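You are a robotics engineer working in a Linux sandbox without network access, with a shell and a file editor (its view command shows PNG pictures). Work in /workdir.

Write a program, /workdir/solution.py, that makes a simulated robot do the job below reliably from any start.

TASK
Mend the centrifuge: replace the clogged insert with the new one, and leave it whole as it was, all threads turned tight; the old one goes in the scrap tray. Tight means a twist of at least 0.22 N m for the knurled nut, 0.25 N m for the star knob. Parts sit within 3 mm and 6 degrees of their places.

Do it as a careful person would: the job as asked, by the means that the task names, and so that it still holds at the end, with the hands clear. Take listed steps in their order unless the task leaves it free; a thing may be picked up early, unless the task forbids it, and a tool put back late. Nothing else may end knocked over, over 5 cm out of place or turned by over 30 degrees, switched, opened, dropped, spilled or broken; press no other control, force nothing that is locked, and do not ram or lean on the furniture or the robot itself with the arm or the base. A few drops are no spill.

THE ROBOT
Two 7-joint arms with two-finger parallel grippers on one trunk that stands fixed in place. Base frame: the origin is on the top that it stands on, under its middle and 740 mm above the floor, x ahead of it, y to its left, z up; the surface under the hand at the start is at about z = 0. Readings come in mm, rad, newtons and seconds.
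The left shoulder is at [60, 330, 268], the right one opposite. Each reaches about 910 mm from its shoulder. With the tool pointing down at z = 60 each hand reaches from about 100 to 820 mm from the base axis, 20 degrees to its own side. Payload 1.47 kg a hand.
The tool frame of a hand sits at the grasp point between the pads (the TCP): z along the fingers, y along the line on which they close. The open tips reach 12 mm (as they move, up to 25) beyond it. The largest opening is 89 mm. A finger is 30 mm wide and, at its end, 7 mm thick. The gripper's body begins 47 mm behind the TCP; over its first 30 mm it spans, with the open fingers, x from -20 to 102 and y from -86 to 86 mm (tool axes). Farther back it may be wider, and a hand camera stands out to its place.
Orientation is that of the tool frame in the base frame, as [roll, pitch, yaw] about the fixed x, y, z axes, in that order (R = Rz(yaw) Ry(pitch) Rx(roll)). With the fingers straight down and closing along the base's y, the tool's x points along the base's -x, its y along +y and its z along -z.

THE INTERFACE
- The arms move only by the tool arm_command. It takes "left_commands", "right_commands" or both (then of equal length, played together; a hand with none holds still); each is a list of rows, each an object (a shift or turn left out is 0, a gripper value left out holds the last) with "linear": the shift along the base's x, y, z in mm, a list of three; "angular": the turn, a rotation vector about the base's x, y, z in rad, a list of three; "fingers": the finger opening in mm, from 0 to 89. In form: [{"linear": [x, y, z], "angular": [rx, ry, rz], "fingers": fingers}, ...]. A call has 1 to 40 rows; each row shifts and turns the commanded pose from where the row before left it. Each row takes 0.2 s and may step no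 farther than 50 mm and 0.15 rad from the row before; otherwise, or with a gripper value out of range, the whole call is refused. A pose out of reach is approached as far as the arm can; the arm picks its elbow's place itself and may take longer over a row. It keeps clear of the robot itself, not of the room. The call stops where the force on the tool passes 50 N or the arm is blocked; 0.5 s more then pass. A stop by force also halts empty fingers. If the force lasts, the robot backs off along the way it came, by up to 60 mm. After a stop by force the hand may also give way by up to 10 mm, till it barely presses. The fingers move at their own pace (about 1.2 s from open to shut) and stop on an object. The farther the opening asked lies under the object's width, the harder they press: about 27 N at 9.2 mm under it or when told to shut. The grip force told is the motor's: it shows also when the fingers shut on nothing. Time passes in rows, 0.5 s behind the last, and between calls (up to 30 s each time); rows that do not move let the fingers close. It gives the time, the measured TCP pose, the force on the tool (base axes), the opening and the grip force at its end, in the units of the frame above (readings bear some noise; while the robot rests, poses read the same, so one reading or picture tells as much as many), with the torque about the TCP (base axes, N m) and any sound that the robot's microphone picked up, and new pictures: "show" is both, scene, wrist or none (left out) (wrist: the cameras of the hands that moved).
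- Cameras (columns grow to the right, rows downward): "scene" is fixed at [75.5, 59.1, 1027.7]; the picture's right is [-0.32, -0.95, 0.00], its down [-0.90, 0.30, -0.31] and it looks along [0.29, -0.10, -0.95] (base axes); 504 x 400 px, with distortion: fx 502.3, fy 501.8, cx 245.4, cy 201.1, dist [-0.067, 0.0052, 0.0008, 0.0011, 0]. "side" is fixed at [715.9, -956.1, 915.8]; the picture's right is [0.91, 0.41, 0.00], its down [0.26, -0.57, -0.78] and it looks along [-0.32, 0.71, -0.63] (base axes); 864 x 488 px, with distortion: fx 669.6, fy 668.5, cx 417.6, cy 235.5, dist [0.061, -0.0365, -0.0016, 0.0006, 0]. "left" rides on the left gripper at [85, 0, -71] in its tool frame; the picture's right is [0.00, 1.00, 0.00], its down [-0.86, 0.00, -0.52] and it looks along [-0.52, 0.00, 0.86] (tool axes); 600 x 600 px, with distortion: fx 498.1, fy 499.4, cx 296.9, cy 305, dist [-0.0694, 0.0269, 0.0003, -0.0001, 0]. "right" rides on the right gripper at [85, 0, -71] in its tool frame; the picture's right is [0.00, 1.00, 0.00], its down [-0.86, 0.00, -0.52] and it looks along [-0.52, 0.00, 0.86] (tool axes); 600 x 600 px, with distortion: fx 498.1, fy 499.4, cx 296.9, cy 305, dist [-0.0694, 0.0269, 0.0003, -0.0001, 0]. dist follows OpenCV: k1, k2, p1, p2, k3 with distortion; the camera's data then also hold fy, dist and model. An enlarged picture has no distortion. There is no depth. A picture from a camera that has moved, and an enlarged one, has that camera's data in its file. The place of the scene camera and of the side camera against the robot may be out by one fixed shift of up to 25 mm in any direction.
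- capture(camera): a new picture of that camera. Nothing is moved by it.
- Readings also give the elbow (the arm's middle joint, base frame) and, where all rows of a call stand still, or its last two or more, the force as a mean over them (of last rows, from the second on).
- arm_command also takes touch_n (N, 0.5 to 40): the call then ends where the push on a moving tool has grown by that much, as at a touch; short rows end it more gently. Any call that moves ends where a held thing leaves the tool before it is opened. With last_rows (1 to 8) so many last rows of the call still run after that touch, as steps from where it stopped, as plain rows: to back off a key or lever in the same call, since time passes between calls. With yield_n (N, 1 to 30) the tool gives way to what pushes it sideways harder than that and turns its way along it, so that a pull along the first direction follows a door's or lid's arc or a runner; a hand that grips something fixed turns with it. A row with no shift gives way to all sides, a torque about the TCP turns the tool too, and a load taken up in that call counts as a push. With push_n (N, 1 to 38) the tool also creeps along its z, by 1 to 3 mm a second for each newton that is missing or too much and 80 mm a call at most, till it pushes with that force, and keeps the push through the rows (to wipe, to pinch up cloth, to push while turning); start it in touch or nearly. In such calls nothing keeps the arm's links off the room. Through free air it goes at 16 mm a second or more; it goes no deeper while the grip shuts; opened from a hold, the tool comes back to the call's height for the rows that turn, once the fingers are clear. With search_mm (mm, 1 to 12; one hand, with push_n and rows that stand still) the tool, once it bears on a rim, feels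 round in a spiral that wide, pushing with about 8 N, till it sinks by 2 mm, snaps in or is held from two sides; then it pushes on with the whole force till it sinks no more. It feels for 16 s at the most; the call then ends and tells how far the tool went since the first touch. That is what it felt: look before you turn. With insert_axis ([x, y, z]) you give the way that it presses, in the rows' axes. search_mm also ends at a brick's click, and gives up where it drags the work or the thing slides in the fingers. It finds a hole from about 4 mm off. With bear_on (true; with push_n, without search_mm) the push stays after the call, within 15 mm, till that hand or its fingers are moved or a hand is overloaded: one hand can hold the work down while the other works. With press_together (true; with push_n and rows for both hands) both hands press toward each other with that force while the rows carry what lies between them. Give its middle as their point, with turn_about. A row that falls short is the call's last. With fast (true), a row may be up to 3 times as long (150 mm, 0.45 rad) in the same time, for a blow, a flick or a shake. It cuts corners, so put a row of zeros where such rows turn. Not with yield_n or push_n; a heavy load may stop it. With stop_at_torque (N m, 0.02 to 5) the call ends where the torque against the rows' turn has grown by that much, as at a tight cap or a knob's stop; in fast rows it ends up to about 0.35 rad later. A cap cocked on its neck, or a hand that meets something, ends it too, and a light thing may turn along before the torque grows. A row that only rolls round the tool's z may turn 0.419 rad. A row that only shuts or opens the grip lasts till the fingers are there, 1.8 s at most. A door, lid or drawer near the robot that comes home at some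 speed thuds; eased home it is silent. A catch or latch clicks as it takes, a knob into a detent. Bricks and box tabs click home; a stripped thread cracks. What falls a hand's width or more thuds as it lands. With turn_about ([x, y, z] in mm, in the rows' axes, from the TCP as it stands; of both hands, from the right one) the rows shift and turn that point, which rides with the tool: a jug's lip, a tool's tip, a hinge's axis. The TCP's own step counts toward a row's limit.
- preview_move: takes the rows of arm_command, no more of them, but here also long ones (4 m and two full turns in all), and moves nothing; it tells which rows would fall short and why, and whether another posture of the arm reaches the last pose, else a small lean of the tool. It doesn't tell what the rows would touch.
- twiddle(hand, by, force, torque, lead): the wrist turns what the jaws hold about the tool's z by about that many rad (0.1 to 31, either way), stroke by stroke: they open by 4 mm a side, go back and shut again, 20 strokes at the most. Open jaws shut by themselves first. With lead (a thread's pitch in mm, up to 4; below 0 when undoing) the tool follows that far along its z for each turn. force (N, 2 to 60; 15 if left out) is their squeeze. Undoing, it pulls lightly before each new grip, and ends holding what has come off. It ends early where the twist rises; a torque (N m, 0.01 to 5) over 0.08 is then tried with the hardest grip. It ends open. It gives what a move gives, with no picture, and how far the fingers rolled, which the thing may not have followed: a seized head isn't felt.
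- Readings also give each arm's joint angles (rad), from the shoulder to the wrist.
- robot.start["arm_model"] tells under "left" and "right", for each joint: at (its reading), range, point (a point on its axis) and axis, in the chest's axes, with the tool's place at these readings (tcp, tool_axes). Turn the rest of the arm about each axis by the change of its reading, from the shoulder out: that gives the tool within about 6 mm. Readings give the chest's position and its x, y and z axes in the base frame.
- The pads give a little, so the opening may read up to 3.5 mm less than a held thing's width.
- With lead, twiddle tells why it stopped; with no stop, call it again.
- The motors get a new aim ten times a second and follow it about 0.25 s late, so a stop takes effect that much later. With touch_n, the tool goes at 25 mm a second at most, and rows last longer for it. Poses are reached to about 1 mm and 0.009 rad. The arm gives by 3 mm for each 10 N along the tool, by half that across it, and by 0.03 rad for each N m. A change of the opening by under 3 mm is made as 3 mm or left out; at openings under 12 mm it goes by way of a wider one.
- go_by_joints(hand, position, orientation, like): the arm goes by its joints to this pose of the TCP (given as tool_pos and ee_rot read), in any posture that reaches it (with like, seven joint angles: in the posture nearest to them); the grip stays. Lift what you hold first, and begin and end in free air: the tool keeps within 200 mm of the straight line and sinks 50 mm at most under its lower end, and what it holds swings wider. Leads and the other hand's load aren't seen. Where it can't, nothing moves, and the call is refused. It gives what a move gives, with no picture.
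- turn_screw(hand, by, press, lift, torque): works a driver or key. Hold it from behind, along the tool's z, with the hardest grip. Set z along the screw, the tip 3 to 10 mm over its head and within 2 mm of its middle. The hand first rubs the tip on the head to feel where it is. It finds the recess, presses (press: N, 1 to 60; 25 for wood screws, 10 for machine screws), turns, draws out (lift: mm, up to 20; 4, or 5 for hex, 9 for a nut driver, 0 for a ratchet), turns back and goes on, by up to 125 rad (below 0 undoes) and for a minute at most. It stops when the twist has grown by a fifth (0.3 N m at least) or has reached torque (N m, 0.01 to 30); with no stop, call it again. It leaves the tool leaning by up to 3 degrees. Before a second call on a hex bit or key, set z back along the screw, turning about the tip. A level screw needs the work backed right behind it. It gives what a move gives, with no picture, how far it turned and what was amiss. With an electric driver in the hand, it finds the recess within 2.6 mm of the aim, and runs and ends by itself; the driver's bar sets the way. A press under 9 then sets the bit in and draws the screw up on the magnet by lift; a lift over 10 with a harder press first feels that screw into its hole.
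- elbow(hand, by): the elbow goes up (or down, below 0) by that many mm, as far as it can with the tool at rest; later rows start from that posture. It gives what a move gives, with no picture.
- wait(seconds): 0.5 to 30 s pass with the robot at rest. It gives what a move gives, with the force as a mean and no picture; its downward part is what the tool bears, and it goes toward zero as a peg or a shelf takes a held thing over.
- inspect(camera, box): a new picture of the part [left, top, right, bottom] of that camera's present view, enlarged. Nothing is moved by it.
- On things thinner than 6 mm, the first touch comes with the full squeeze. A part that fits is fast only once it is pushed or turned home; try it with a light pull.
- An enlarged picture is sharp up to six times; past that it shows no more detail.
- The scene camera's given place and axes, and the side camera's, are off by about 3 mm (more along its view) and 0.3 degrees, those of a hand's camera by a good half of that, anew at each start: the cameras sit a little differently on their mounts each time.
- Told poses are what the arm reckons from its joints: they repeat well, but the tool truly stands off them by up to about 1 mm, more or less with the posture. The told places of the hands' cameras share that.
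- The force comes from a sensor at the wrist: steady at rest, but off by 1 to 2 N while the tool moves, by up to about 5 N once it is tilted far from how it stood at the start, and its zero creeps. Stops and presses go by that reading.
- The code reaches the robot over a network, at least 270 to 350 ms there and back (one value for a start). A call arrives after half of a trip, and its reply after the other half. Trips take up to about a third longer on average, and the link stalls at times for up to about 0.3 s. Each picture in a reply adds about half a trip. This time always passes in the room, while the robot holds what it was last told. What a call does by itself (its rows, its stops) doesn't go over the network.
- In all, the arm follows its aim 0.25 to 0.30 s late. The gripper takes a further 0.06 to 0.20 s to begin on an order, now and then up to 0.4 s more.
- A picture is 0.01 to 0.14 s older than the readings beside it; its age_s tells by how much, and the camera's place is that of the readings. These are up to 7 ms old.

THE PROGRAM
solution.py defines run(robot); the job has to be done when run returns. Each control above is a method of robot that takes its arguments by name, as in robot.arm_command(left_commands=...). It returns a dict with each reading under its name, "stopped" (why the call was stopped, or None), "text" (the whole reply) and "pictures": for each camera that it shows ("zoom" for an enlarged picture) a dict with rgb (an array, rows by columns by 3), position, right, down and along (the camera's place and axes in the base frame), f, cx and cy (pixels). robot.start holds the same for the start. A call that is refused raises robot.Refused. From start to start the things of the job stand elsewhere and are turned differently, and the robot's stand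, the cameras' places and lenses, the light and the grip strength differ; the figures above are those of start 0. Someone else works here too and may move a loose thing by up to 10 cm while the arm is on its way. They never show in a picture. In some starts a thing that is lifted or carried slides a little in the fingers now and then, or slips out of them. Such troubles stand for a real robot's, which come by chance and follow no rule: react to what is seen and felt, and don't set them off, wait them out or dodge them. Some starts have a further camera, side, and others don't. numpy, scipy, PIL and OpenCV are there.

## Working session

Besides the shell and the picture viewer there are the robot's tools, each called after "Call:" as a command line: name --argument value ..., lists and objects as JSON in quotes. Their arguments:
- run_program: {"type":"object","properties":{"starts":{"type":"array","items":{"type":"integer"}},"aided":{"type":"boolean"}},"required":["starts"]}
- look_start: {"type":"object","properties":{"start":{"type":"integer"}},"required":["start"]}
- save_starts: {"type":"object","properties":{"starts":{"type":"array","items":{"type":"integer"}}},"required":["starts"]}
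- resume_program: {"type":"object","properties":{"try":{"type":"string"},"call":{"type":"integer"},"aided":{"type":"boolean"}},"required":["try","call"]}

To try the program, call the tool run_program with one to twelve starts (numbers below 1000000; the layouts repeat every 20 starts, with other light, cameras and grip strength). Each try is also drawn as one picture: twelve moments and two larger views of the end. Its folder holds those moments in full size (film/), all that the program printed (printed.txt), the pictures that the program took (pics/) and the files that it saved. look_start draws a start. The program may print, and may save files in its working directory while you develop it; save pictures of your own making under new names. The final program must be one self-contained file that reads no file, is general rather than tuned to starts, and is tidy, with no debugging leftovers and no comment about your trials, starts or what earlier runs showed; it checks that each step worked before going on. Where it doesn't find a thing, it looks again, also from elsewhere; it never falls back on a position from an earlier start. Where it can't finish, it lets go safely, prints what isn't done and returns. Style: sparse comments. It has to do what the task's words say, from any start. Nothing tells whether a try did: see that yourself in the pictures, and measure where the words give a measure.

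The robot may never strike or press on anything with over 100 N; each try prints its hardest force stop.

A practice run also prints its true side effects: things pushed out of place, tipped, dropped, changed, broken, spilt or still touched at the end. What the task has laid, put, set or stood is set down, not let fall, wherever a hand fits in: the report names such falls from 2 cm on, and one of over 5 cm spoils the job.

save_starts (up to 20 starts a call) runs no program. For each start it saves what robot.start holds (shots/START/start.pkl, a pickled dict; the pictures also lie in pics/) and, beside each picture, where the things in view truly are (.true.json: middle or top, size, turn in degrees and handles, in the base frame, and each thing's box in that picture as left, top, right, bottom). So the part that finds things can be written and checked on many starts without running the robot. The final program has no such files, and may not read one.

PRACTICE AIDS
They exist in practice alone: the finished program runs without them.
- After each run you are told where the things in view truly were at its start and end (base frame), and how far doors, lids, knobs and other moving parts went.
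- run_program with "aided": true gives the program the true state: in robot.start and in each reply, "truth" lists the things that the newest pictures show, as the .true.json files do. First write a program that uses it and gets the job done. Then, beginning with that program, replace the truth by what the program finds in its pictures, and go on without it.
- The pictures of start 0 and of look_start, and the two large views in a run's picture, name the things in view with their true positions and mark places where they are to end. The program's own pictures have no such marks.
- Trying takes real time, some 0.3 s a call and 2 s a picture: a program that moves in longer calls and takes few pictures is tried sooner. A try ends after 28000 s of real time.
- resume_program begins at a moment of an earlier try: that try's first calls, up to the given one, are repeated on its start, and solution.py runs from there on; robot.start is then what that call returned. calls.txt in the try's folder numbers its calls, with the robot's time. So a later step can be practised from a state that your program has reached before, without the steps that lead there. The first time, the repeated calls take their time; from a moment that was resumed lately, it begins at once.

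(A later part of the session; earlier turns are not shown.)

Call:
run_program --starts '[0,1,2,3,4,5,6,7,8,9,10,12]' --aided true

```text
start 0: the program ran to its end; ended at 1508 s after 812 calls; force stops 0; side effects: none; picture: runs/022_start0/film.png
truly, at the start (base frame, mm): new insert middle [356.0, 94.0, 27.0], turned 122.0 degrees; outer cover middle [370.0, -50.0, 99.0], turned -90.0 degrees; star knob middle [370.0, -50.0, 180.0], turned -90.0 degrees; scrap tray top [283.0, -279.0, 4.0], turned -51.0 degrees; leaflet middle [618.0, 104.0, 133.0], turned -73.0 degrees; scrap tray middle [283.0, -279.0, 15.0], turned -51.0 degrees
truly, at the end (base frame, mm): new insert middle [356.0, 94.0, 27.0], turned 122.0 degrees; separator cone middle [370.0, -50.0, 96.0], turned -90.0 degrees; rotor cover middle [773.0, -333.0, 37.0], turned -96.0 degrees; thrust collar middle [205.0, -71.0, 6.0], turned -46.0 degrees; outer cover middle [561.0, -153.0, 48.0], turned -166.0 degrees; knurled nut middle [404.0, -221.0, 7.0], turned 171.0 degrees; star knob middle [123.0, -173.0, 11.0], turned 37.0 degrees; clogged insert middle [370.0, -50.0, 67.0], turned -90.0 degrees; scrap tray top [250.0, -308.0, 4.0], turned -51.0 degrees; rotor liner box middle [665.0, -476.0, 35.0], turned -85.0 degrees; leaflet middle [951.0, -310.0, 133.0], turned 90.0 degrees
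 -153.0, 48.0], 90)
there is no way to the outer cover; looking again
  found 700s outer cover est [562.0, -153.0, 48.0] lean 90 true ([561.0, -153.0, 48.0], 90)
there is no way to the outer cover; looking again
  found 745s outer cover est [562.0, -153.0, 49.0] lean 90 true ([561.0, -153.0, 48.0], 90)
there is no way to the outer cover; looking again
  found 787s outer cover est [562.0, -153.0, 48.0] lean 90 true ([561.0, -153.0, 48.0], 90)
there is no way to the outer cover; looking again
  found 835s outer cover est [562.0, -152.0, 49.0] lean 89 true ([561.0, -153.0, 48.0], 90)
there is no way to the outer cover; looking again
  found 881s outer cover est [562.0, -153.0, 49.0] lean 90 true ([561.0, -153.0, 48.0], 90)
there is no way to the outer cover; looking again
FAILED outer cover there is no way to the outer cover
DROP thrust collar 0; looking again
DROP knurled nut 2; looking again
  found 1075s knurled nut est [493.0, -196.0, 6.0] lean 0 true ([493.0, -196.0, 7.0], 180)
  flipping
  put 1119s knurled nut est [458.0, -352.0, 20.0] lean 87 true ([456.0, -340.0, 18.0], 90)
  put 1160s knurled nut est [404.0, -221.0, 6.0] lean 0 true ([404.0, -221.0, 7.0], 0)
DROP rotor cover 2; looking again
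  found 1244s rotor cover est [774.0, -333.0, 36.0] lean 90 true ([773.0, -333.0, 37.0], 90)
there is no way to the rotor cover; looking again
  found 1312s rotor cover est [774.0, -333.0, 37.0] lean 91 true ([773.0, -333.0, 37.0], 90)
there is no way to the rotor cover; looking again
  found 1378s rotor cover est [774.0, -333.0, 36.0] lean 91 true ([773.0, -333.0, 37.0], 90)
there is no way to the rotor cover; looking again
  found 1445s rotor cover est [774.0, -333.0, 36.0] lean 91 true ([773.0, -333.0, 37.0], 90)
there is no way to the rotor cover; looking again
nd.load])
                           ~~~~~~~~~~~~~^^^^^^^^^^^^^^^^^^^^^^^^^^^^^^^^^^^^^^^
  File "solution.py", line 1105, in overlook
    hand.rest()
    ~~~~~~~~~^^
  File "solution.py", line 693, in rest
    self.send([{}] * 3)
    ~~~~~~~~~^^^^^^^^^^
  File "solution.py", line 585, in send
    self.reading = self.robot.arm_command(**{f"{self.side}_commands": rows[i:i + 40]}, **options)
                   ~~~~~~~~~~~~~~~~~~~~~~^^^^^^^^^^^^^^^^^^^^^^^^^^^^^^^^^^^^^^^^^^^^^^^^^^^^^^^^
  File "solution.py", line 1602, in call
    if _S["t"] > _S.get("cap_t", 1800): raise TimeoutError("debug cap")
                                        ^^^^^^^^^^^^^^^^^^^^^^^^^^^^^^^
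TimeoutError: debug cap

t 1506.5

start 1: the program ran to its end; ended at 1503 s after 753 calls; force stops 0; side effects: spin cone is still touched; picture: runs/022_start1/film.png
truly, at the start (base frame, mm): new insert middle [207.0, 212.0, 27.0], turned -10.0 degrees; outer cover middle [370.0, 50.0, 99.0], turned -90.0 degrees; star knob middle [370.0, 50.0, 180.0], turned -90.0 degrees; scrap tray top [391.0, -257.0, 4.0], turned -90.0 degrees; leaflet middle [562.0, 333.0, 133.0], turned -81.0 degrees; scrap tray middle [391.0, -257.0, 15.0], turned -90.0 degrees
truly, at the end (base frame, mm): new insert middle [207.0, 212.0, 27.0], turned -10.0 degrees; separator cone middle [131.0, 41.0, 53.0], turned 148.0 degrees; rotor cover middle [602.0, -298.0, 36.0], turned -63.0 degrees; outer cover middle [617.0, -123.0, 71.0], turned -115.0 degrees; knurled nut middle [150.0, 205.0, 7.0], turned 17.0 degrees; star knob middle [451.0, -122.0, 11.0], turned -76.0 degrees; clogged insert middle [370.0, 50.0, 67.0], turned -90.0 degrees; scrap tray top [391.0, -260.0, 4.0], turned -90.0 degrees; scrap tray middle [391.0, -260.0, 15.0], turned -90.0 degrees
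298.0, 36.0], 90)
the fingers met something at the rotor cover; looking again
  found 761s rotor cover est [603.0, -299.0, 37.0] lean 91 true ([602.0, -298.0, 36.0], 90)
the fingers met something at the rotor cover; looking again
  found 832s rotor cover est [603.0, -299.0, 37.0] lean 91 true ([602.0, -298.0, 36.0], 90)
the fingers met something at the rotor cover; looking again
  found 905s rotor cover est [603.0, -299.0, 37.0] lean 90 true ([602.0, -298.0, 36.0], 90)
the fingers met something at the rotor cover; looking again
  found 976s rotor cover est [603.0, -299.0, 36.0] lean 90 true ([602.0, -298.0, 36.0], 90)
the fingers met something at the rotor cover; looking again
  found 1048s rotor cover est [603.0, -299.0, 36.0] lean 91 true ([602.0, -298.0, 36.0], 90)
the fingers met something at the rotor cover; looking again
  found 1121s rotor cover est [603.0, -299.0, 36.0] lean 91 true ([602.0, -298.0, 36.0], 90)
the fingers met something at the rotor cover; looking again
  found 1196s rotor cover est [603.0, -299.0, 36.0] lean 91 true ([602.0, -298.0, 36.0], 90)
the fingers met something at the rotor cover; looking again
FAILED rotor cover the fingers met something at the rotor cover
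DROP separator cone 1; looking again
  found 1277s separator cone est [183.0, -348.0, 11.0] lean 176 true ([184.0, -348.0, 11.0], 180)
the separator cone is not where it was; looking again
  found 1346s separator cone est [135.0, -10.0, 12.0] lean 179 true ([136.0, -10.0, 11.0], 180)
the separator cone is not where it was; looking again
  found 1415s separator cone est [147.0, -4.0, 12.0] lean 179 true ([148.0, -5.0, 11.0], 180)
the separator cone is not where it was; looking again
  found 1480s separator cone est [130.0, 42.0, 12.0] lean 178 true ([131.0, 42.0, 11.0], 180)
^^^^^^^^^^^^^^^^
  File "solution.py", line 628, in go
    self.follow([(goal, self.azimuth, self.tilt)], step=step)
    ~~~~~~~~~~~^^^^^^^^^^^^^^^^^^^^^^^^^^^^^^^^^^^^^^^^^^^^^^
  File "solution.py", line 618, in follow
    done = self.send(rows + [{}])
  File "solution.py", line 585, in send
    self.reading = self.robot.arm_command(**{f"{self.side}_commands": rows[i:i + 40]}, **options)
                   ~~~~~~~~~~~~~~~~~~~~~~^^^^^^^^^^^^^^^^^^^^^^^^^^^^^^^^^^^^^^^^^^^^^^^^^^^^^^^^
  File "solution.py", line 1602, in call
    if _S["t"] > _S.get("cap_t", 1800): raise TimeoutError("debug cap")
                                        ^^^^^^^^^^^^^^^^^^^^^^^^^^^^^^^
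TimeoutError: debug cap

t 1500.7

start 2: the program ran to its end; ended at 1501 s after 811 calls; force stops 0; side effects: none; picture: runs/022_start2/film.png
truly, at the start (base frame, mm): new insert middle [216.0, 128.0, 27.0], turned -12.0 degrees; outer cover middle [320.0, 100.0, 99.0], turned -90.0 degrees; star knob middle [320.0, 100.0, 180.0], turned -90.0 degrees; scrap tray top [166.0, -114.0, 4.0], turned -94.0 degrees
truly, at the end (base frame, mm): new insert middle [216.0, 128.0, 27.0], turned -12.0 degrees; separator cone middle [390.0, -119.0, 11.0], turned -138.0 degrees; rotor cover middle [557.0, -405.0, 42.0], turned -72.0 degrees; thrust collar middle [467.0, -112.0, 6.0], turned -50.0 degrees; outer cover middle [540.0, -58.0, 71.0], turned -110.0 degrees; knurled nut middle [1.0, -126.0, 7.0], turned -149.0 degrees; star knob middle [482.0, 11.0, 11.0], turned 169.0 degrees; clogged insert middle [320.0, 100.0, 67.0], turned -90.0 degrees; scrap tray top [166.0, -114.0, 4.0], turned -94.0 degrees; scrap tray middle [166.0, -114.0, 15.0], turned -94.0 degrees; rotor liner box middle [617.0, -318.0, 35.0], turned -73.0 degrees
 be reached
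DROP rotor cover 2; looking again
  found 1009s rotor cover est [559.0, -404.0, 42.0] lean 179 true ([555.0, -405.0, 42.0], 180)
the fingers met something at the rotor cover; looking again
  found 1049s rotor cover est [559.0, -403.0, 42.0] lean 179 true ([555.0, -405.0, 42.0], 180)
the fingers met something at the rotor cover; looking again
  found 1091s rotor cover est [559.0, -403.0, 40.0] lean 180 true ([555.0, -405.0, 42.0], 180)
the fingers met something at the rotor cover; looking again
  found 1132s rotor cover est [559.0, -403.0, 42.0] lean 179 true ([555.0, -405.0, 42.0], 180)
the fingers met something at the rotor cover; looking again
  found 1172s rotor cover est [559.0, -403.0, 41.0] lean 179 true ([555.0, -405.0, 42.0], 180)
the fingers met something at the rotor cover; looking again
  found 1213s rotor cover est [559.0, -403.0, 42.0] lean 179 true ([555.0, -405.0, 42.0], 180)
the fingers met something at the rotor cover; looking again
  found 1255s rotor cover est [559.0, -403.0, 42.0] lean 179 true ([555.0, -405.0, 42.0], 180)
the fingers met something at the rotor cover; looking again
  found 1296s rotor cover est [560.0, -403.0, 41.0] lean 179 true ([556.0, -405.0, 42.0], 180)
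the fingers met something at the rotor cover; looking again
  found 1336s rotor cover est [560.0, -403.0, 42.0] lean 179 true ([556.0, -405.0, 42.0], 180)
the fingers met something at the rotor cover; looking again
FAILED rotor cover the fingers met something at the rotor cover
DROP separator cone 2; looking again
  found 1412s separator cone est [374.0, -50.0, 12.0] lean 179 true ([373.0, -53.0, 11.0], 180)
the separator cone is not where it was; looking again
  found 1481s separator cone est [391.0, -116.0, 11.0] lean 179 true ([390.0, -119.0, 11.0], 180)
, part, 15, free)
    ~~~~~~~~~~^^^^^^^^^^^^^^^^^^^^^^
  File "solution.py", line 1241, in sight
    pose = match([hand.look()], part.shape, part.pose, reach, "xyz" if free == "xy" and hand.tilt > 10 else free)
                  ~~~~~~~~~^^
  File "solution.py", line 1647, in _look2
    v = _look(self); v.number = _S["cap"]
  File "solution.py", line 709, in look
    picture = self.robot.capture(camera=self.side)["pictures"][self.side]
              ~~~~~~~~~~~~~~~~~~^^^^^^^^^^^^^^^^^^
  File "solution.py", line 1602, in call
    if _S["t"] > _S.get("cap_t", 1800): raise TimeoutError("debug cap")
                                        ^^^^^^^^^^^^^^^^^^^^^^^^^^^^^^^
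TimeoutError: debug cap

t 1500.6

start 3: the program ran to its end; ended at 1505 s after 816 calls; force stops 0; side effects: none; picture: runs/022_start3/film.png
truly, at the start (base frame, mm): new insert middle [325.0, 173.0, 27.0], turned -113.0 degrees; outer cover middle [220.0, 100.0, 99.0], turned -90.0 degrees; star knob middle [220.0, 100.0, 180.0], turned -90.0 degrees; scrap tray top [170.0, -140.0, 4.0], turned -105.0 degrees; leaflet middle [504.0, 252.0, 133.0], turned -93.0 degrees; scrap tray middle [170.0, -140.0, 15.0], turned -105.0 degrees
truly, at the end (base frame, mm): new insert middle [325.0, 173.0, 27.0], turned -113.0 degrees; separator cone middle [49.0, -190.0, 11.0], turned 154.0 degrees; rotor cover middle [686.0, 82.0, 42.0], turned -74.0 degrees; thrust collar middle [354.0, -28.0, 6.0], turned 129.0 degrees; outer cover middle [411.0, -393.0, 48.0], turned -16.0 degrees; knurled nut middle [350.0, -200.0, 7.0], turned 87.0 degrees; star knob middle [466.0, -26.0, 11.0], turned -68.0 degrees; clogged insert middle [220.0, 100.0, 67.0], turned -90.0 degrees; scrap tray top [179.0, -134.0, 4.0], turned -97.0 degrees
49.0] lean 90 true ([411.0, -393.0, 48.0], 90)
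there is no way to the outer cover; looking again
  found 729s outer cover est [412.0, -393.0, 48.0] lean 90 true ([411.0, -393.0, 48.0], 90)
there is no way to the outer cover; looking again
FAILED outer cover there is no way to the outer cover
DROP thrust collar 0; looking again
  found 782s thrust collar est [354.0, -27.0, 6.0] lean 0 true ([354.0, -28.0, 6.0], 180)
DROP knurled nut 0; looking again
  found 924s knurled nut est [321.0, -106.0, 6.0] lean 0 true ([321.0, -107.0, 7.0], 180)
  flipping
  put 968s knurled nut est [365.0, -188.0, 19.0] lean 89 true ([364.0, -188.0, 19.0], 90)
  put 1001s knurled nut est [349.0, -200.0, 6.0] lean 0 true ([350.0, -200.0, 7.0], 0)
DROP rotor cover 2; looking again
there is no way to the rotor cover; looking again
there is no way to the rotor cover; looking again
there is no way to the rotor cover; looking again
there is no way to the rotor cover; looking again
FAILED rotor cover the rotor cover is lost
DROP separator cone 1; looking again
  found 1372s separator cone est [47.0, -190.0, 11.0] lean 178 true ([49.0, -190.0, 11.0], 180)
there is no way to the separator cone; looking again
  found 1400s separator cone est [47.0, -190.0, 11.0] lean 179 true ([49.0, -190.0, 11.0], 180)
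there is no way to the separator cone; looking again
  found 1424s separator cone est [47.0, -190.0, 11.0] lean 179 true ([49.0, -190.0, 11.0], 180)
there is no way to the separator cone; looking again
  found 1450s separator cone est [47.0, -190.0, 11.0] lean 178 true ([49.0, -190.0, 11.0], 180)
there is no way to the separator cone; looking again
  found 1476s separator cone est [47.0, -190.0, 11.0] lean 179 true ([49.0, -190.0, 11.0], 180)
there is no way to the separator cone; looking again
rt, self.hand.load]), part.shape
                                     ~~~~~~~~~~~~~^^^^^^
  File "solution.py", line 1105, in overlook
    hand.rest()
    ~~~~~~~~~^^
  File "solution.py", line 693, in rest
    self.send([{}] * 3)
    ~~~~~~~~~^^^^^^^^^^
  File "solution.py", line 585, in send
    self.reading = self.robot.arm_command(**{f"{self.side}_commands": rows[i:i + 40]}, **options)
                   ~~~~~~~~~~~~~~~~~~~~~~^^^^^^^^^^^^^^^^^^^^^^^^^^^^^^^^^^^^^^^^^^^^^^^^^^^^^^^^
  File "solution.py", line 1602, in call
    if _S["t"] > _S.get("cap_t", 1800): raise TimeoutError("debug cap")
                                        ^^^^^^^^^^^^^^^^^^^^^^^^^^^^^^^
TimeoutError: debug cap

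t 1502.9

start 4: the program ran to its end; ended at 1507 s after 881 calls; force stops 1, the hardest at 52 N; side effects: none; picture: runs/022_start4/film.png
truly, at the start (base frame, mm): new insert middle [411.0, 277.0, 27.0], turned -63.0 degrees; outer cover middle [370.0, 150.0, 99.0], turned -90.0 degrees; star knob middle [370.0, 150.0, 180.0], turned -90.0 degrees; scrap tray top [193.0, -173.0, 4.0], turned -58.0 degrees; leaflet middle [610.0, 280.0, 133.0], turned -87.0 degrees
truly, at the end (base frame, mm): new insert middle [411.0, 277.0, 27.0], turned -63.0 degrees; separator cone middle [450.0, -29.0, 11.0], turned -152.0 degrees; rotor cover middle [401.0, -225.0, 42.0], turned -3.0 degrees; thrust collar middle [211.0, 89.0, 6.0], turned -71.0 degrees; outer cover middle [133.0, -97.0, 98.0], turned -94.0 degrees; knurled nut middle [196.0, -60.0, 7.0], turned 168.0 degrees; star knob middle [136.0, -52.0, 11.0], turned -24.0 degrees; clogged insert middle [370.0, 150.0, 67.0], turned -90.0 degrees; scrap tray top [193.0, -175.0, 4.0], turned -59.0 degrees; scrap tray middle [193.0, -175.0, 15.0], turned -59.0 degrees; rotor liner box middle [660.0, -270.0, 35.0], turned -76.0 degrees; leaflet middle [611.0, 280.0, 133.0], turned -87.0 degrees
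196.0, -60.0, 7.0], 180)
there is no way to the knurled nut; looking again
  found 884s knurled nut est [198.0, -58.0, 6.0] lean 0 true ([196.0, -60.0, 7.0], 180)
there is no way to the knurled nut; looking again
  found 908s knurled nut est [198.0, -58.0, 6.0] lean 0 true ([196.0, -60.0, 7.0], 180)
there is no way to the knurled nut; looking again
  found 932s knurled nut est [198.0, -58.0, 6.0] lean 0 true ([196.0, -60.0, 7.0], 180)
there is no way to the knurled nut; looking again
FAILED knurled nut there is no way to the knurled nut
DROP rotor cover 1; looking again
  found 988s rotor cover est [435.0, 10.0, 37.0] lean 90 true ([433.0, 8.0, 37.0], 90)
  put 1032s rotor cover est [402.0, -226.0, 42.0] lean 0 true ([401.0, -225.0, 42.0], 0)
DROP separator cone 2; looking again
  found 1084s separator cone est [437.0, -125.0, 12.0] lean 178 true ([436.0, -127.0, 11.0], 180)
the separator cone slipped out of the fingers; looking again
  found 1153s separator cone est [501.0, 33.0, 18.0] lean 124 true ([500.0, 31.0, 18.0], 125)
the separator cone is not where it was; looking again
  found 1244s separator cone est [353.0, -6.0, 12.0] lean 179 true ([352.0, -8.0, 11.0], 180)
the separator cone is not where it was; looking again
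  found 1283s separator cone est [269.0, 10.0, 12.0] lean 179 true ([268.0, 8.0, 11.0], 180)
the separator cone slipped out of the fingers; looking again
  found 1334s separator cone est [278.0, 28.0, 12.0] lean 179 true ([277.0, 26.0, 11.0], 180)
the separator cone is not where it was; looking again
  found 1404s separator cone est [353.0, 1.0, 12.0] lean 179 true ([351.0, -1.0, 11.0], 180)
the separator cone is not where it was; looking again
  found 1467s separator cone est [455.0, -42.0, 11.0] lean 179 true ([454.0, -44.0, 11.0], 180)
~~~~~~~~~~~^^^^^^^^^^^^^^^
  File "solution.py", line 706, in release
    self.fingers(opening)
    ~~~~~~~~~~~~^^^^^^^^^
  File "solution.py", line 696, in fingers
    self.send([{"fingers": float(opening)}])
    ~~~~~~~~~^^^^^^^^^^^^^^^^^^^^^^^^^^^^^^^
  File "solution.py", line 585, in send
    self.reading = self.robot.arm_command(**{f"{self.side}_commands": rows[i:i + 40]}, **options)
                   ~~~~~~~~~~~~~~~~~~~~~~^^^^^^^^^^^^^^^^^^^^^^^^^^^^^^^^^^^^^^^^^^^^^^^^^^^^^^^^
  File "solution.py", line 1602, in call
    if _S["t"] > _S.get("cap_t", 1800): raise TimeoutError("debug cap")
                                        ^^^^^^^^^^^^^^^^^^^^^^^^^^^^^^^
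TimeoutError: debug cap

t 1505.0

start 5: the program ran to its end; ended at 393 s after 251 calls; force stops 0; side effects: none; picture: runs/022_start5/film.png
truly, at the start (base frame, mm): new insert middle [344.0, 223.0, 27.0], turned -112.0 degrees; outer cover middle [370.0, 50.0, 99.0], turned -90.0 degrees; star knob middle [370.0, 50.0, 180.0], turned -90.0 degrees; scrap tray top [275.0, -177.0, 4.0], turned -63.0 degrees
truly, at the end (base frame, mm): new insert middle [344.0, 223.0, 27.0], turned -112.0 degrees; outer cover middle [370.0, 49.0, 133.0], turned -95.0 degrees; star knob middle [465.0, -145.0, 11.0], turned -144.0 degrees; scrap tray top [275.0, -177.0, 4.0], turned -63.0 degrees; scrap tray middle [275.0, -177.0, 15.0], turned -63.0 degrees
DROP star knob 2; looking again
  found 262s star knob est [660.0, -39.0, 23.0] lean 90 true ([658.0, -41.0, 21.0], 90)
something is under the star knob; looking again
  put 336s star knob est [466.0, -144.0, 11.0] lean 0 true ([465.0, -145.0, 11.0], 0)
the right arm did not arrive; looking again
no view of the table can be reached; looking again
no view of the table can be reached; looking again
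no view of the table can be reached; looking again
no view of the table can be reached; looking again
no view of the table can be reached; looking again
no view of the table can be reached; looking again
no view of the table can be reached; looking again
no view of the table can be reached; looking again
no view of the table can be reached; looking again
FAILED outer cover no view of the table can be reached
The centrifuge is mended.
t 392.6

start 6: the program ran to its end; ended at 1501 s after 910 calls; force stops 0; side effects: none; picture: runs/022_start6/film.png
truly, at the start (base frame, mm): new insert middle [207.0, 267.0, 27.0], turned -109.0 degrees; outer cover middle [320.0, 100.0, 99.0], turned -90.0 degrees; star knob middle [320.0, 100.0, 180.0], turned -90.0 degrees; scrap tray top [317.0, -233.0, 4.0], turned -109.0 degrees; leaflet middle [582.0, 223.0, 133.0], turned -89.0 degrees; scrap tray middle [317.0, -233.0, 15.0], turned -109.0 degrees
truly, at the end (base frame, mm): new insert middle [207.0, 267.0, 27.0], turned -109.0 degrees; separator cone middle [320.0, 100.0, 96.0], turned -90.0 degrees; rotor cover middle [411.0, -147.0, 41.0], turned 45.0 degrees; thrust collar middle [366.0, -149.0, 6.0], turned -37.0 degrees; outer cover middle [503.0, -222.0, 71.0], turned 108.0 degrees; knurled nut middle [161.0, 240.0, 7.0], turned 17.0 degrees; star knob middle [407.0, 38.0, 11.0], turned -33.0 degrees; clogged insert middle [320.0, 100.0, 67.0], turned -90.0 degrees; scrap tray top [316.0, -236.0, 4.0], turned -110.0 degrees; scrap tray middle [316.0, -236.0, 15.0], turned -110.0 degrees
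rled nut est [162.0, 242.0, 11.0] lean 15 true ([161.0, 240.0, 7.0], 180)
there is no way to the knurled nut; looking again
  found 1021s knurled nut est [161.0, 241.0, 10.0] lean 10 true ([161.0, 240.0, 7.0], 180)
there is no way to the knurled nut; looking again
  found 1045s knurled nut est [161.0, 242.0, 10.0] lean 11 true ([161.0, 240.0, 7.0], 180)
there is no way to the knurled nut; looking again
  found 1070s knurled nut est [161.0, 241.0, 10.0] lean 11 true ([161.0, 240.0, 7.0], 180)
there is no way to the knurled nut; looking again
  found 1094s knurled nut est [161.0, 241.0, 6.0] lean 0 true ([161.0, 240.0, 7.0], 180)
DROP rotor cover 2; looking again
  found 1166s rotor cover est [427.0, -125.0, 43.0] lean 126 true ([426.0, -125.0, 41.0], 126)
the fingers met something at the rotor cover; looking again
  found 1227s rotor cover est [412.0, -147.0, 43.0] lean 126 true ([411.0, -147.0, 41.0], 126)
there is no way to the rotor cover; looking again
  found 1269s rotor cover est [412.0, -147.0, 43.0] lean 126 true ([411.0, -147.0, 41.0], 126)
there is no way to the rotor cover; looking again
  found 1326s rotor cover est [412.0, -147.0, 43.0] lean 126 true ([411.0, -147.0, 41.0], 126)
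there is no way to the rotor cover; looking again
  found 1368s rotor cover est [412.0, -147.0, 43.0] lean 126 true ([411.0, -147.0, 41.0], 126)
there is no way to the rotor cover; looking again
  found 1409s rotor cover est [412.0, -147.0, 43.0] lean 126 true ([411.0, -147.0, 41.0], 126)
there is no way to the rotor cover; looking again
  found 1451s rotor cover est [412.0, -147.0, 43.0] lean 126 true ([411.0, -147.0, 41.0], 126)
there is no way to the rotor cover; looking again
  found 1494s rotor cover est [412.0, -147.0, 43.0] lean 125 true ([411.0, -147.0, 41.0], 126)
n g
    try: out = f(*a, **k)
               ~^^^^^^^^^
  File "solution.py", line 1270, in recover
    view = self.overlook(hand.position if hand.load else part.pose.foot)
  File "solution.py", line 1106, in overlook
    view = hand.look()
  File "solution.py", line 1647, in _look2
    v = _look(self); v.number = _S["cap"]
  File "solution.py", line 709, in look
    picture = self.robot.capture(camera=self.side)["pictures"][self.side]
              ~~~~~~~~~~~~~~~~~~^^^^^^^^^^^^^^^^^^
  File "solution.py", line 1602, in call
    if _S["t"] > _S.get("cap_t", 1800): raise TimeoutError("debug cap")
                                        ^^^^^^^^^^^^^^^^^^^^^^^^^^^^^^^
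TimeoutError: debug cap

t 1500.2

start 7: the program ran to its end; ended at 1171 s after 609 calls; force stops 0; side effects: spin cover on the floor; picture: runs/022_start7/film.png
truly, at the start (base frame, mm): new insert middle [182.0, 80.0, 27.0], turned -126.0 degrees; outer cover middle [320.0, -50.0, 99.0], turned -90.0 degrees; star knob middle [320.0, -50.0, 180.0], turned -90.0 degrees; scrap tray top [225.0, -388.0, 4.0], turned -114.0 degrees; leaflet middle [531.0, 244.0, 133.0], turned -85.0 degrees
truly, at the end (base frame, mm): new insert middle [182.0, 80.0, 27.0], turned -126.0 degrees; separator cone middle [320.0, -50.0, 96.0], turned -90.0 degrees; rotor cover middle [170.0, -633.0, 36.0], turned 176.0 degrees; thrust collar middle [143.0, -596.0, 6.0], turned 151.0 degrees; outer cover middle [-500.0, -269.0, -692.0], turned -76.0 degrees; knurled nut middle [460.0, -223.0, 7.0], turned -86.0 degrees; star knob middle [326.0, -221.0, 11.0], turned -83.0 degrees; clogged insert middle [320.0, -50.0, 67.0], turned -90.0 degrees; scrap tray top [226.0, -385.0, 4.0], turned -113.0 degrees
ust collar; looking again
  found 575s thrust collar est [142.0, -596.0, 6.0] lean 0 true ([143.0, -596.0, 6.0], 180)
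there is no way to the thrust collar; looking again
  found 604s thrust collar est [143.0, -596.0, 8.0] lean 16 true ([143.0, -596.0, 6.0], 180)
there is no way to the thrust collar; looking again
  found 628s thrust collar est [143.0, -596.0, 10.0] lean 15 true ([143.0, -596.0, 6.0], 180)
there is no way to the thrust collar; looking again
  found 651s thrust collar est [143.0, -596.0, 8.0] lean 16 true ([143.0, -596.0, 6.0], 180)
there is no way to the thrust collar; looking again
  found 676s thrust collar est [143.0, -596.0, 10.0] lean 15 true ([143.0, -596.0, 6.0], 180)
there is no way to the thrust collar; looking again
  found 701s thrust collar est [143.0, -596.0, 9.0] lean 14 true ([143.0, -596.0, 6.0], 180)
there is no way to the thrust collar; looking again
  found 726s thrust collar est [143.0, -596.0, 9.0] lean 14 true ([143.0, -596.0, 6.0], 180)
there is no way to the thrust collar; looking again
  found 749s thrust collar est [143.0, -596.0, 8.0] lean 16 true ([143.0, -596.0, 6.0], 180)
there is no way to the thrust collar; looking again
FAILED thrust collar there is no way to the thrust collar
DROP knurled nut 2; looking again
  found 907s knurled nut est [361.0, -247.0, 7.0] lean 0 true ([361.0, -246.0, 7.0], 180)
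  put 940s knurled nut est [450.0, -225.0, 6.0] lean 0 true None
  flipping
  put 969s knurled nut est [462.0, -212.0, 18.0] lean 90 true ([462.0, -213.0, 18.0], 90)
  put 1007s knurled nut est [460.0, -222.0, 6.0] lean 0 true ([460.0, -223.0, 7.0], 0)
DROP rotor cover 1; looking again
FAILED rotor cover the rotor cover is lost
there is no way to the spindle for the separator cone; looking again
there is no way to the spindle for the separator cone; looking again
there is no way to the spindle for the separator cone; looking again
there is no way to the spindle for the separator cone; looking again
there is no way to the spindle for the separator cone; looking again
there is no way to the spindle for the separator cone; looking again
there is no way to the spindle for the separator cone; looking again
there is no way to the spindle for the separator cone; looking again
there is no way to the spindle for the separator cone; looking again
there is no way to the spindle for the separator cone; looking again
FAILED separator cone there is no way to the spindle for the separator cone
The centrifuge is mended.
t 1170.9

start 8: the program ran to its end; ended at 1507 s after 782 calls; force stops 0; side effects: none; picture: runs/022_start8/film.png
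truly, at the start (base frame, mm): new insert middle [204.0, 110.0, 27.0], turned -2.0 degrees; outer cover middle [370.0, -100.0, 99.0], turned -90.0 degrees; star knob middle [370.0, -100.0, 180.0], turned -90.0 degrees; scrap tray top [218.0, -439.0, 4.0], turned -74.0 degrees; leaflet middle [568.0, 159.0, 133.0], turned -91.0 degrees
truly, at the end (base frame, mm): 
true None
there is no way to the rotor cover; looking again
  found 808s rotor cover est [446.0, -286.0, 36.0] lean 92 true None
there is no way to the rotor cover; looking again
  found 862s rotor cover est [446.0, -285.0, 36.0] lean 91 true None
there is no way to the rotor cover; looking again
  found 913s rotor cover est [446.0, -285.0, 36.0] lean 91 true None
there is no way to the rotor cover; looking again
  found 966s rotor cover est [446.0, -285.0, 36.0] lean 91 true None
there is no way to the rotor cover; looking again
  found 1018s rotor cover est [446.0, -285.0, 36.0] lean 92 true None
there is no way to the rotor cover; looking again
  found 1070s rotor cover est [446.0, -285.0, 36.0] lean 91 true None
there is no way to the rotor cover; looking again
  found 1122s rotor cover est [446.0, -285.0, 37.0] lean 91 true None
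there is no way to the rotor cover; looking again
  found 1175s rotor cover est [447.0, -285.0, 36.0] lean 90 true None
there is no way to the rotor cover; looking again
FAILED rotor cover there is no way to the rotor cover
DROP separator cone 1; looking again
  found 1237s separator cone est [313.0, -522.0, 13.0] lean 177 true None
the separator cone is not where it was; looking again
  found 1297s separator cone est [205.0, -131.0, 13.0] lean 177 true ([204.0, -131.0, 11.0], 180)
the separator cone slipped out of the fingers; looking again
  found 1348s separator cone est [231.0, -93.0, 13.0] lean 179 true ([230.0, -93.0, 11.0], 180)
the separator cone is not where it was; looking again
  found 1408s separator cone est [192.0, -66.0, 13.0] lean 179 true ([191.0, -67.0, 11.0], 180)
the separator cone is not where it was; looking again
  found 1469s separator cone est [189.0, -57.0, 13.0] lean 179 true ([188.0, -58.0, 11.0], 180)
~~~~~~~~~~~^^^^^^^^^^^^^^^
  File "solution.py", line 706, in release
    self.fingers(opening)
    ~~~~~~~~~~~~^^^^^^^^^
  File "solution.py", line 696, in fingers
    self.send([{"fingers": float(opening)}])
    ~~~~~~~~~^^^^^^^^^^^^^^^^^^^^^^^^^^^^^^^
  File "solution.py", line 585, in send
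    self.reading = self.robot.arm_command(**{f"{self.side}_commands": rows[i:i + 40]}, **options)
                   ~~~~~~~~~~~~~~~~~~~~~~^^^^^^^^^^^^^^^^^^^^^^^^^^^^^^^^^^^^^^^^^^^^^^^^^^^^^^^^
  File "solution.py", line 1602, in call
    if _S["t"] > _S.get("cap_t", 1800): raise TimeoutError("debug cap")
                                        ^^^^^^^^^^^^^^^^^^^^^^^^^^^^^^^
TimeoutError: debug cap

t 1504.9

start 9: the program ran to its end; ended at 1504 s after 848 calls; force stops 0; side effects: spin cone is still touched; picture: runs/022_start9/film.png
truly, at the start (base frame, mm): new insert middle [273.0, 214.0, 27.0], turned 60.0 degrees; outer cover middle [370.0, 0.0, 99.0], turned -90.0 degrees; star knob middle [370.0, 0.0, 180.0], turned -90.0 degrees; scrap tray top [314.0, -299.0, 4.0], turned -114.0 degrees
truly, at the end (base frame, mm): new insert middle [273.0, 214.0, 27.0], turned 60.0 degrees; separator cone middle [236.0, -44.0, 260.0], turned 120.0 degrees; rotor cover middle [486.0, 65.0, 36.0], turned 8.0 degrees; thrust collar middle [223.0, 66.0, 6.0], turned 52.0 degrees; outer cover middle [815.0, -163.0, 48.0], turned 10.0 degrees; knurled nut middle [238.0, 65.0, 15.0], turned 105.0 degrees; star knob middle [428.0, -211.0, 11.0], turned -15.0 degrees; clogged insert middle [370.0, 1.0, 67.0], turned -90.0 degrees; scrap tray top [313.0, -301.0, 4.0], turned -115.0 degrees; scrap tray middle [313.0, -301.0, 15.0], turned -115.0 degrees
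g again
  found 901s rotor cover est [486.0, 67.0, 35.0] lean 91 true ([486.0, 65.0, 36.0], 90)
there is no way to the rotor cover; looking again
  found 980s rotor cover est [486.0, 67.0, 36.0] lean 91 true ([486.0, 65.0, 36.0], 90)
there is no way to the rotor cover; looking again
  found 1014s rotor cover est [486.0, 67.0, 36.0] lean 91 true ([486.0, 65.0, 36.0], 90)
there is no way to the rotor cover; looking again
  found 1048s rotor cover est [486.0, 67.0, 36.0] lean 91 true ([486.0, 65.0, 36.0], 90)
there is no way to the rotor cover; looking again
  found 1084s rotor cover est [486.0, 67.0, 37.0] lean 91 true ([486.0, 65.0, 36.0], 90)
there is no way to the rotor cover; looking again
  found 1118s rotor cover est [486.0, 67.0, 35.0] lean 91 true ([486.0, 65.0, 36.0], 90)
there is no way to the rotor cover; looking again
  found 1153s rotor cover est [486.0, 67.0, 35.0] lean 90 true ([486.0, 65.0, 36.0], 90)
there is no way to the rotor cover; looking again
FAILED rotor cover there is no way to the rotor cover
the separator cone slipped out of the fingers; looking again
  found 1206s separator cone est [242.0, 30.0, 15.0] lean 167 true ([241.0, 29.0, 15.0], 163)
the separator cone is not where it was; looking again
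  found 1270s separator cone est [193.0, -89.0, 12.0] lean 178 true ([193.0, -91.0, 11.0], 180)
the separator cone is not where it was; looking again
  found 1356s separator cone est [222.0, -90.0, 12.0] lean 178 true ([222.0, -92.0, 11.0], 180)
the separator cone is not where it was; looking again
  found 1390s separator cone est [170.0, -125.0, 12.0] lean 178 true ([170.0, -126.0, 11.0], 180)
the separator cone is not where it was; looking again
  found 1463s separator cone est [265.0, -21.0, 13.0] lean 179 true ([264.0, -23.0, 11.0], 180)
 set_down
    self.sight_load(hand)
    ~~~~~~~~~~~~~~~^^^^^^
  File "solution.py", line 1253, in sight_load
    pose = match_held(hand.look(), part.shape, expected, np.clip(pads, 2, part.shape.height - 5))
                      ~~~~~~~~~^^
  File "solution.py", line 1647, in _look2
    v = _look(self); v.number = _S["cap"]
  File "solution.py", line 709, in look
    picture = self.robot.capture(camera=self.side)["pictures"][self.side]
              ~~~~~~~~~~~~~~~~~~^^^^^^^^^^^^^^^^^^
  File "solution.py", line 1602, in call
    if _S["t"] > _S.get("cap_t", 1800): raise TimeoutError("debug cap")
                                        ^^^^^^^^^^^^^^^^^^^^^^^^^^^^^^^
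TimeoutError: debug cap

t 1503.2

start 10: the program ran to its end; ended at 1506 s after 803 calls; force stops 0; side effects: spin cone is still touched; picture: runs/022_start10/film.png
truly, at the start (base frame, mm): new insert middle [240.0, 353.0, 27.0], turned 111.0 degrees; outer cover middle [370.0, 150.0, 99.0], turned -90.0 degrees; star knob middle [370.0, 150.0, 180.0], turned -90.0 degrees; scrap tray top [206.0, -173.0, 4.0], turned -112.0 degrees; leaflet middle [615.0, 297.0, 133.0], turned -93.0 degrees
truly, at the end (base frame, mm): new insert middle [240.0, 353.0, 27.0], turned 111.0 degrees; separator cone middle [170.0, 118.0, 72.0], turned -44.0 degrees; rotor cover middle [280.0, -334.0, 37.0], turned -27.0 degrees; thrust collar middle [211.0, -3.0, 6.0], turned -74.0 degrees; outer cover middle [571.0, -77.0, 71.0], turned -120.0 degrees; knurled nut middle [489.0, -202.0, 7.0], turned -122.0 degrees; star knob middle [376.0, -25.0, 11.0], turned 14.0 degrees; clogged insert middle [370.0, 150.0, 67.0], turned -90.0 degrees; scrap tray top [213.0, -170.0, 4.0], turned -116.0 degrees; scrap tray middle [213.0, -170.0, 15.0], turned -116.0 degrees
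0, 7.0] lean 0 true ([490.0, -204.0, 7.0], 180)
the rotor cover slipped out of the fingers; looking again
DROP rotor cover 1; looking again
  found 684s rotor cover est [145.0, -260.0, 63.0] lean 24 true ([146.0, -253.0, 71.0], 11)
there is no way to the rotor cover; looking again
  found 710s rotor cover est [145.0, -258.0, 67.0] lean 20 true ([146.0, -254.0, 71.0], 11)
there is no way to the rotor cover; looking again
  found 815s rotor cover est [147.0, -259.0, 66.0] lean 22 true ([147.0, -254.0, 71.0], 13)
there is no way to the rotor cover; looking again
FAILED rotor cover the rotor cover is lost
DROP separator cone 1; looking again
  found 1025s separator cone est [548.0, -238.0, 13.0] lean 179 true ([547.0, -238.0, 11.0], 180)
the separator cone is not where it was; looking again
  found 1094s separator cone est [211.0, 185.0, 13.0] lean 179 true ([210.0, 185.0, 11.0], 180)
the separator cone is not where it was; looking again
  found 1150s separator cone est [191.0, 39.0, 13.0] lean 179 true ([190.0, 39.0, 11.0], 180)
the separator cone is not where it was; looking again
  found 1210s separator cone est [172.0, 178.0, 13.0] lean 178 true ([170.0, 178.0, 11.0], 180)
the separator cone is not where it was; looking again
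  found 1271s separator cone est [162.0, 145.0, 13.0] lean 179 true ([160.0, 145.0, 11.0], 180)
the separator cone is not where it was; looking again
  found 1332s separator cone est [216.0, 164.0, 14.0] lean 179 true ([215.0, 163.0, 11.0], 180)
the separator cone is not where it was; looking again
  found 1394s separator cone est [135.0, 138.0, 12.0] lean 179 true ([134.0, 137.0, 11.0], 180)
the separator cone is not where it was; looking again
  found 1471s separator cone est [127.0, 87.0, 19.0] lean 125 true ([126.0, 86.0, 18.0], 125)
 set_down
    self.sight_load(hand)
    ~~~~~~~~~~~~~~~^^^^^^
  File "solution.py", line 1253, in sight_load
    pose = match_held(hand.look(), part.shape, expected, np.clip(pads, 2, part.shape.height - 5))
                      ~~~~~~~~~^^
  File "solution.py", line 1647, in _look2
    v = _look(self); v.number = _S["cap"]
  File "solution.py", line 709, in look
    picture = self.robot.capture(camera=self.side)["pictures"][self.side]
              ~~~~~~~~~~~~~~~~~~^^^^^^^^^^^^^^^^^^
  File "solution.py", line 1602, in call
    if _S["t"] > _S.get("cap_t", 1800): raise TimeoutError("debug cap")
                                        ^^^^^^^^^^^^^^^^^^^^^^^^^^^^^^^
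TimeoutError: debug cap

t 1505.5

start 12: the program ran to its end; ended at 1503 s after 790 calls; force stops 0; side effects: spin insert old was dropped, not set down; picture: runs/022_start12/film.png
truly, at the start (base frame, mm): new insert middle [162.0, -13.0, 27.0], turned -5.0 degrees; outer cover middle [270.0, -150.0, 99.0], turned -90.0 degrees; star knob middle [270.0, -150.0, 180.0], turned -90.0 degrees; scrap tray top [201.0, -467.0, 4.0], turned -78.0 degrees; leaflet middle [544.0, -20.0, 133.0], turned -91.0 degrees; scrap tray middle [201.0, -467.0, 15.0], turned -78.0 degrees; rotor liner box middle [560.0, -570.0, 35.0], turned -76.0 degrees
truly, at the end (base frame, mm): new insert middle [159.0, -261.0, 30.0], turned 65.0 degrees; separator cone middle [471.0, -383.0, 11.0], turned -131.0 degrees; rotor cover middle [144.0, -760.0, 37.0], turned -22.0 degrees; thrust collar middle [245.0, 69.0, 6.0], turned -57.0 degrees; outer cover middle [739.0, -348.0, 72.0], turned -60.0 degrees; knurled nut middle [398.0, -426.0, 7.0], turned -154.0 degrees; star knob middle [306.0, -345.0, 11.0], turned -107.0 degrees; clogged insert middle [346.0, -583.0, 27.0], turned 42.0 degrees; scrap tray top [201.0, -467.0, 4.0], turned -78.0 degrees; scrap tray middle [201.0, -467.0, 15.0], turned -78.0 degrees; leaflet middle [544.0, -20.0, 133.0], turned -91.0 degrees
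r cover est [736.0, -347.0, 71.0] lean 179 true ([739.0, -348.0, 72.0], 174)
there is no way to the outer cover; looking again
  found 437s outer cover est [736.0, -348.0, 71.0] lean 179 true ([739.0, -348.0, 72.0], 174)
there is no way to the outer cover; looking again
  found 460s outer cover est [741.0, -347.0, 72.0] lean 175 true ([739.0, -348.0, 72.0], 174)
there is no way to the outer cover; looking again
  found 555s outer cover est [736.0, -347.0, 71.0] lean 179 true ([739.0, -348.0, 72.0], 174)
there is no way to the outer cover; looking again
  found 648s outer cover est [736.0, -347.0, 71.0] lean 179 true ([739.0, -348.0, 72.0], 174)
there is no way to the outer cover; looking again
  found 672s outer cover est [737.0, -349.0, 71.0] lean 177 true ([739.0, -348.0, 72.0], 174)
there is no way to the outer cover; looking again
  found 766s outer cover est [736.0, -348.0, 71.0] lean 179 true ([739.0, -348.0, 72.0], 174)
there is no way to the outer cover; looking again
FAILED outer cover there is no way to the outer cover
DROP thrust collar 0; looking again
DROP knurled nut 2; looking again
  found 952s knurled nut est [489.0, -457.0, 6.0] lean 0 true ([488.0, -457.0, 7.0], 180)
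  flipping
  put 993s knurled nut est [443.0, -394.0, 19.0] lean 90 true ([442.0, -395.0, 19.0], 90)
  put 1022s knurled nut est [399.0, -425.0, 6.0] lean 0 true ([398.0, -426.0, 7.0], 0)
DROP rotor cover 1; looking again
FAILED rotor cover the rotor cover is lost
the separator cone slipped out of the fingers; looking again
DROP clogged insert 0; looking again
FAILED clogged insert the rotor cover is lost
DROP new insert 1; looking again
  found 1473s new insert est [159.0, -260.0, 30.0] lean 141 true ([159.0, -261.0, 30.0], 141)
there is no way to the new insert; looking again
nd.load])
                           ~~~~~~~~~~~~~^^^^^^^^^^^^^^^^^^^^^^^^^^^^^^^^^^^^^^^
  File "solution.py", line 1105, in overlook
    hand.rest()
    ~~~~~~~~~^^
  File "solution.py", line 693, in rest
    self.send([{}] * 3)
    ~~~~~~~~~^^^^^^^^^^
  File "solution.py", line 585, in send
    self.reading = self.robot.arm_command(**{f"{self.side}_commands": rows[i:i + 40]}, **options)
                   ~~~~~~~~~~~~~~~~~~~~~~^^^^^^^^^^^^^^^^^^^^^^^^^^^^^^^^^^^^^^^^^^^^^^^^^^^^^^^^
  File "solution.py", line 1602, in call
    if _S["t"] > _S.get("cap_t", 1800): raise TimeoutError("debug cap")
                                        ^^^^^^^^^^^^^^^^^^^^^^^^^^^^^^^
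TimeoutError: debug cap

t 1501.6
```

```bash
cd /workdir; for f in runs/01[4-9]_*/log.txt runs/02[12]_*/log.txt; do awk -v f=$(basename $(dirname $f)) '/! .*slipped out/ && $2!=last {last=$2; s=$0; sub(/.*the (star|outer|thrust|knurled|rotor|separator|clogged|new) /,"",s); printf "\n%s t=%s in %s: %s @%s ", f,$1,$4,substr(s,1,7),pos; want=1} /send</ {if (match($0,/\[[^]]*\]/)) pos=substr($0,RSTART,RLENGTH)} want && /< (examine|find_fallen|find_on_spindle|find_upright).*= P/ {match($0,/P\(.*/); printf "%s %s", $4, substr($0,RSTART); want=0}' $f; done | cut -c1-170
```

```text
016_start32 t=411 in take_off: cover s @[269.8, -150.1, 234.1] find_on_spindle P([269.8, -149.16, 38.01] y0 l0 s0.66)
016_start36 t=637 in travel: cover s @[525.3, -273.7, 244.1] find_upright P([570.5, -297.78, 0.0] y0 l0 s0.87)
016_start39 t=647 in travel: nut sli @[435.0, -178.5, 185.4] find_upright P([444.96, -207.07, 0.0] y0 l0 s0.96)
019_start42 t=188 in travel: knob sl @[474.9, 0.0, 72.3] find_upright P([475.97, 6.35, 0.0] y-22 l0 s0.82)
019_start42 t=601 in pick_up: cone sl @[375.5, -80.1, 60.2] find_upright P([375.28, -73.79, 0.0] y0 l0 s0.91)
019_start44 t=217 in take_off: cover s @[370.0, 151.1, 308.7] find_on_spindle P([367.59, 153.94, 53.33] y0 l0 s0.66)
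019_start56 t=409 in travel: cover s @[349.5, -125.3, 261.4] 
021_start56 t=348 in travel: nut sli @[377.5, 40.3, 187.1] examine P([383.62, 48.32, 0.0] y-0 l0 s0.00)
021_start56 t=514 in travel: insert  @[322.3, 268.8, 93.7] examine P([263.82, 259.62, 0.0] y0 l0 s0.00)
021_start56 t=665 in pick_up: cover s @[550.6, -124.0, 122.4] examine P([551.77, -111.51, 0.0] y-0 l0 s0.00)
021_start56 t=1427 in travel: nut sli @[348.4, -99.6, 183.9] examine P([372.68, -69.74, 0.0] y149 l0 s0.00)
022_start10 t=587 in travel: nut sli @[474.6, -207.2, 196.2] examine P([490.65, -204.25, 0.0] y105 l0 s0.00)
022_start10 t=629 in take_off: cover s @[370.6, 150.4, 288.7] find_on_spindle P([370.57, 150.86, 38.34] y0 l0 s0.73)
022_start12 t=351 in travel: cover s @[462.2, -336.5, 295.8] examine P([734.98, -347.09, 141.21] y-180 l179 s0.83)
022_start12 t=1194 in travel: cone sl @[504.1, -342.2, 258.5] examine P([472.36, -381.84, 0.0] y0 l0 s0.00)
022_start4 t=604 in take_off: nut sli @[370.7, 150.3, 174.1] find_on_spindle P([371.01, 151.53, 132.24] y0 l0 s0.58)
022_start4 t=1115 in travel: cone sl @[401.8, -31.0, 122.8] examine P([494.34, 26.96, 24.28] y-151 l124 s0.70)
022_start4 t=1313 in travel: cone sl @[277.3, 8.2, 197.8] examine P([277.72, 28.14, 23.31] y-180 l179 s0.99)
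022_start8 t=690 in travel: cover s @[400.5, -283.0, 275.0] examine P([413.56, -311.54, 36.69] y-141 l91 s0.80)
022_start8 t=1326 in travel: cone sl @[204.5, -121.3, 79.5] examine P([230.69, -92.72, 23.89] y-180 l179 s0.97)
022_start9 t=200 in travel: knob sl @[496.1, -72.8, 163.5] examine P([418.78, -198.46, 0.0] y116 l0 s0.00)
022_start9 t=247 in take_off: cover s @[370.1, 1.1, 261.4] find_on_spindle P([370.17, 0.13, 27.06] y0 l0 s0.87)
022_start9 t=1186 in travel: cone sl @[216.5, -33.6, 242.1] examine P([241.43, 27.13, 25.73] y180 l167 s0.98)
```

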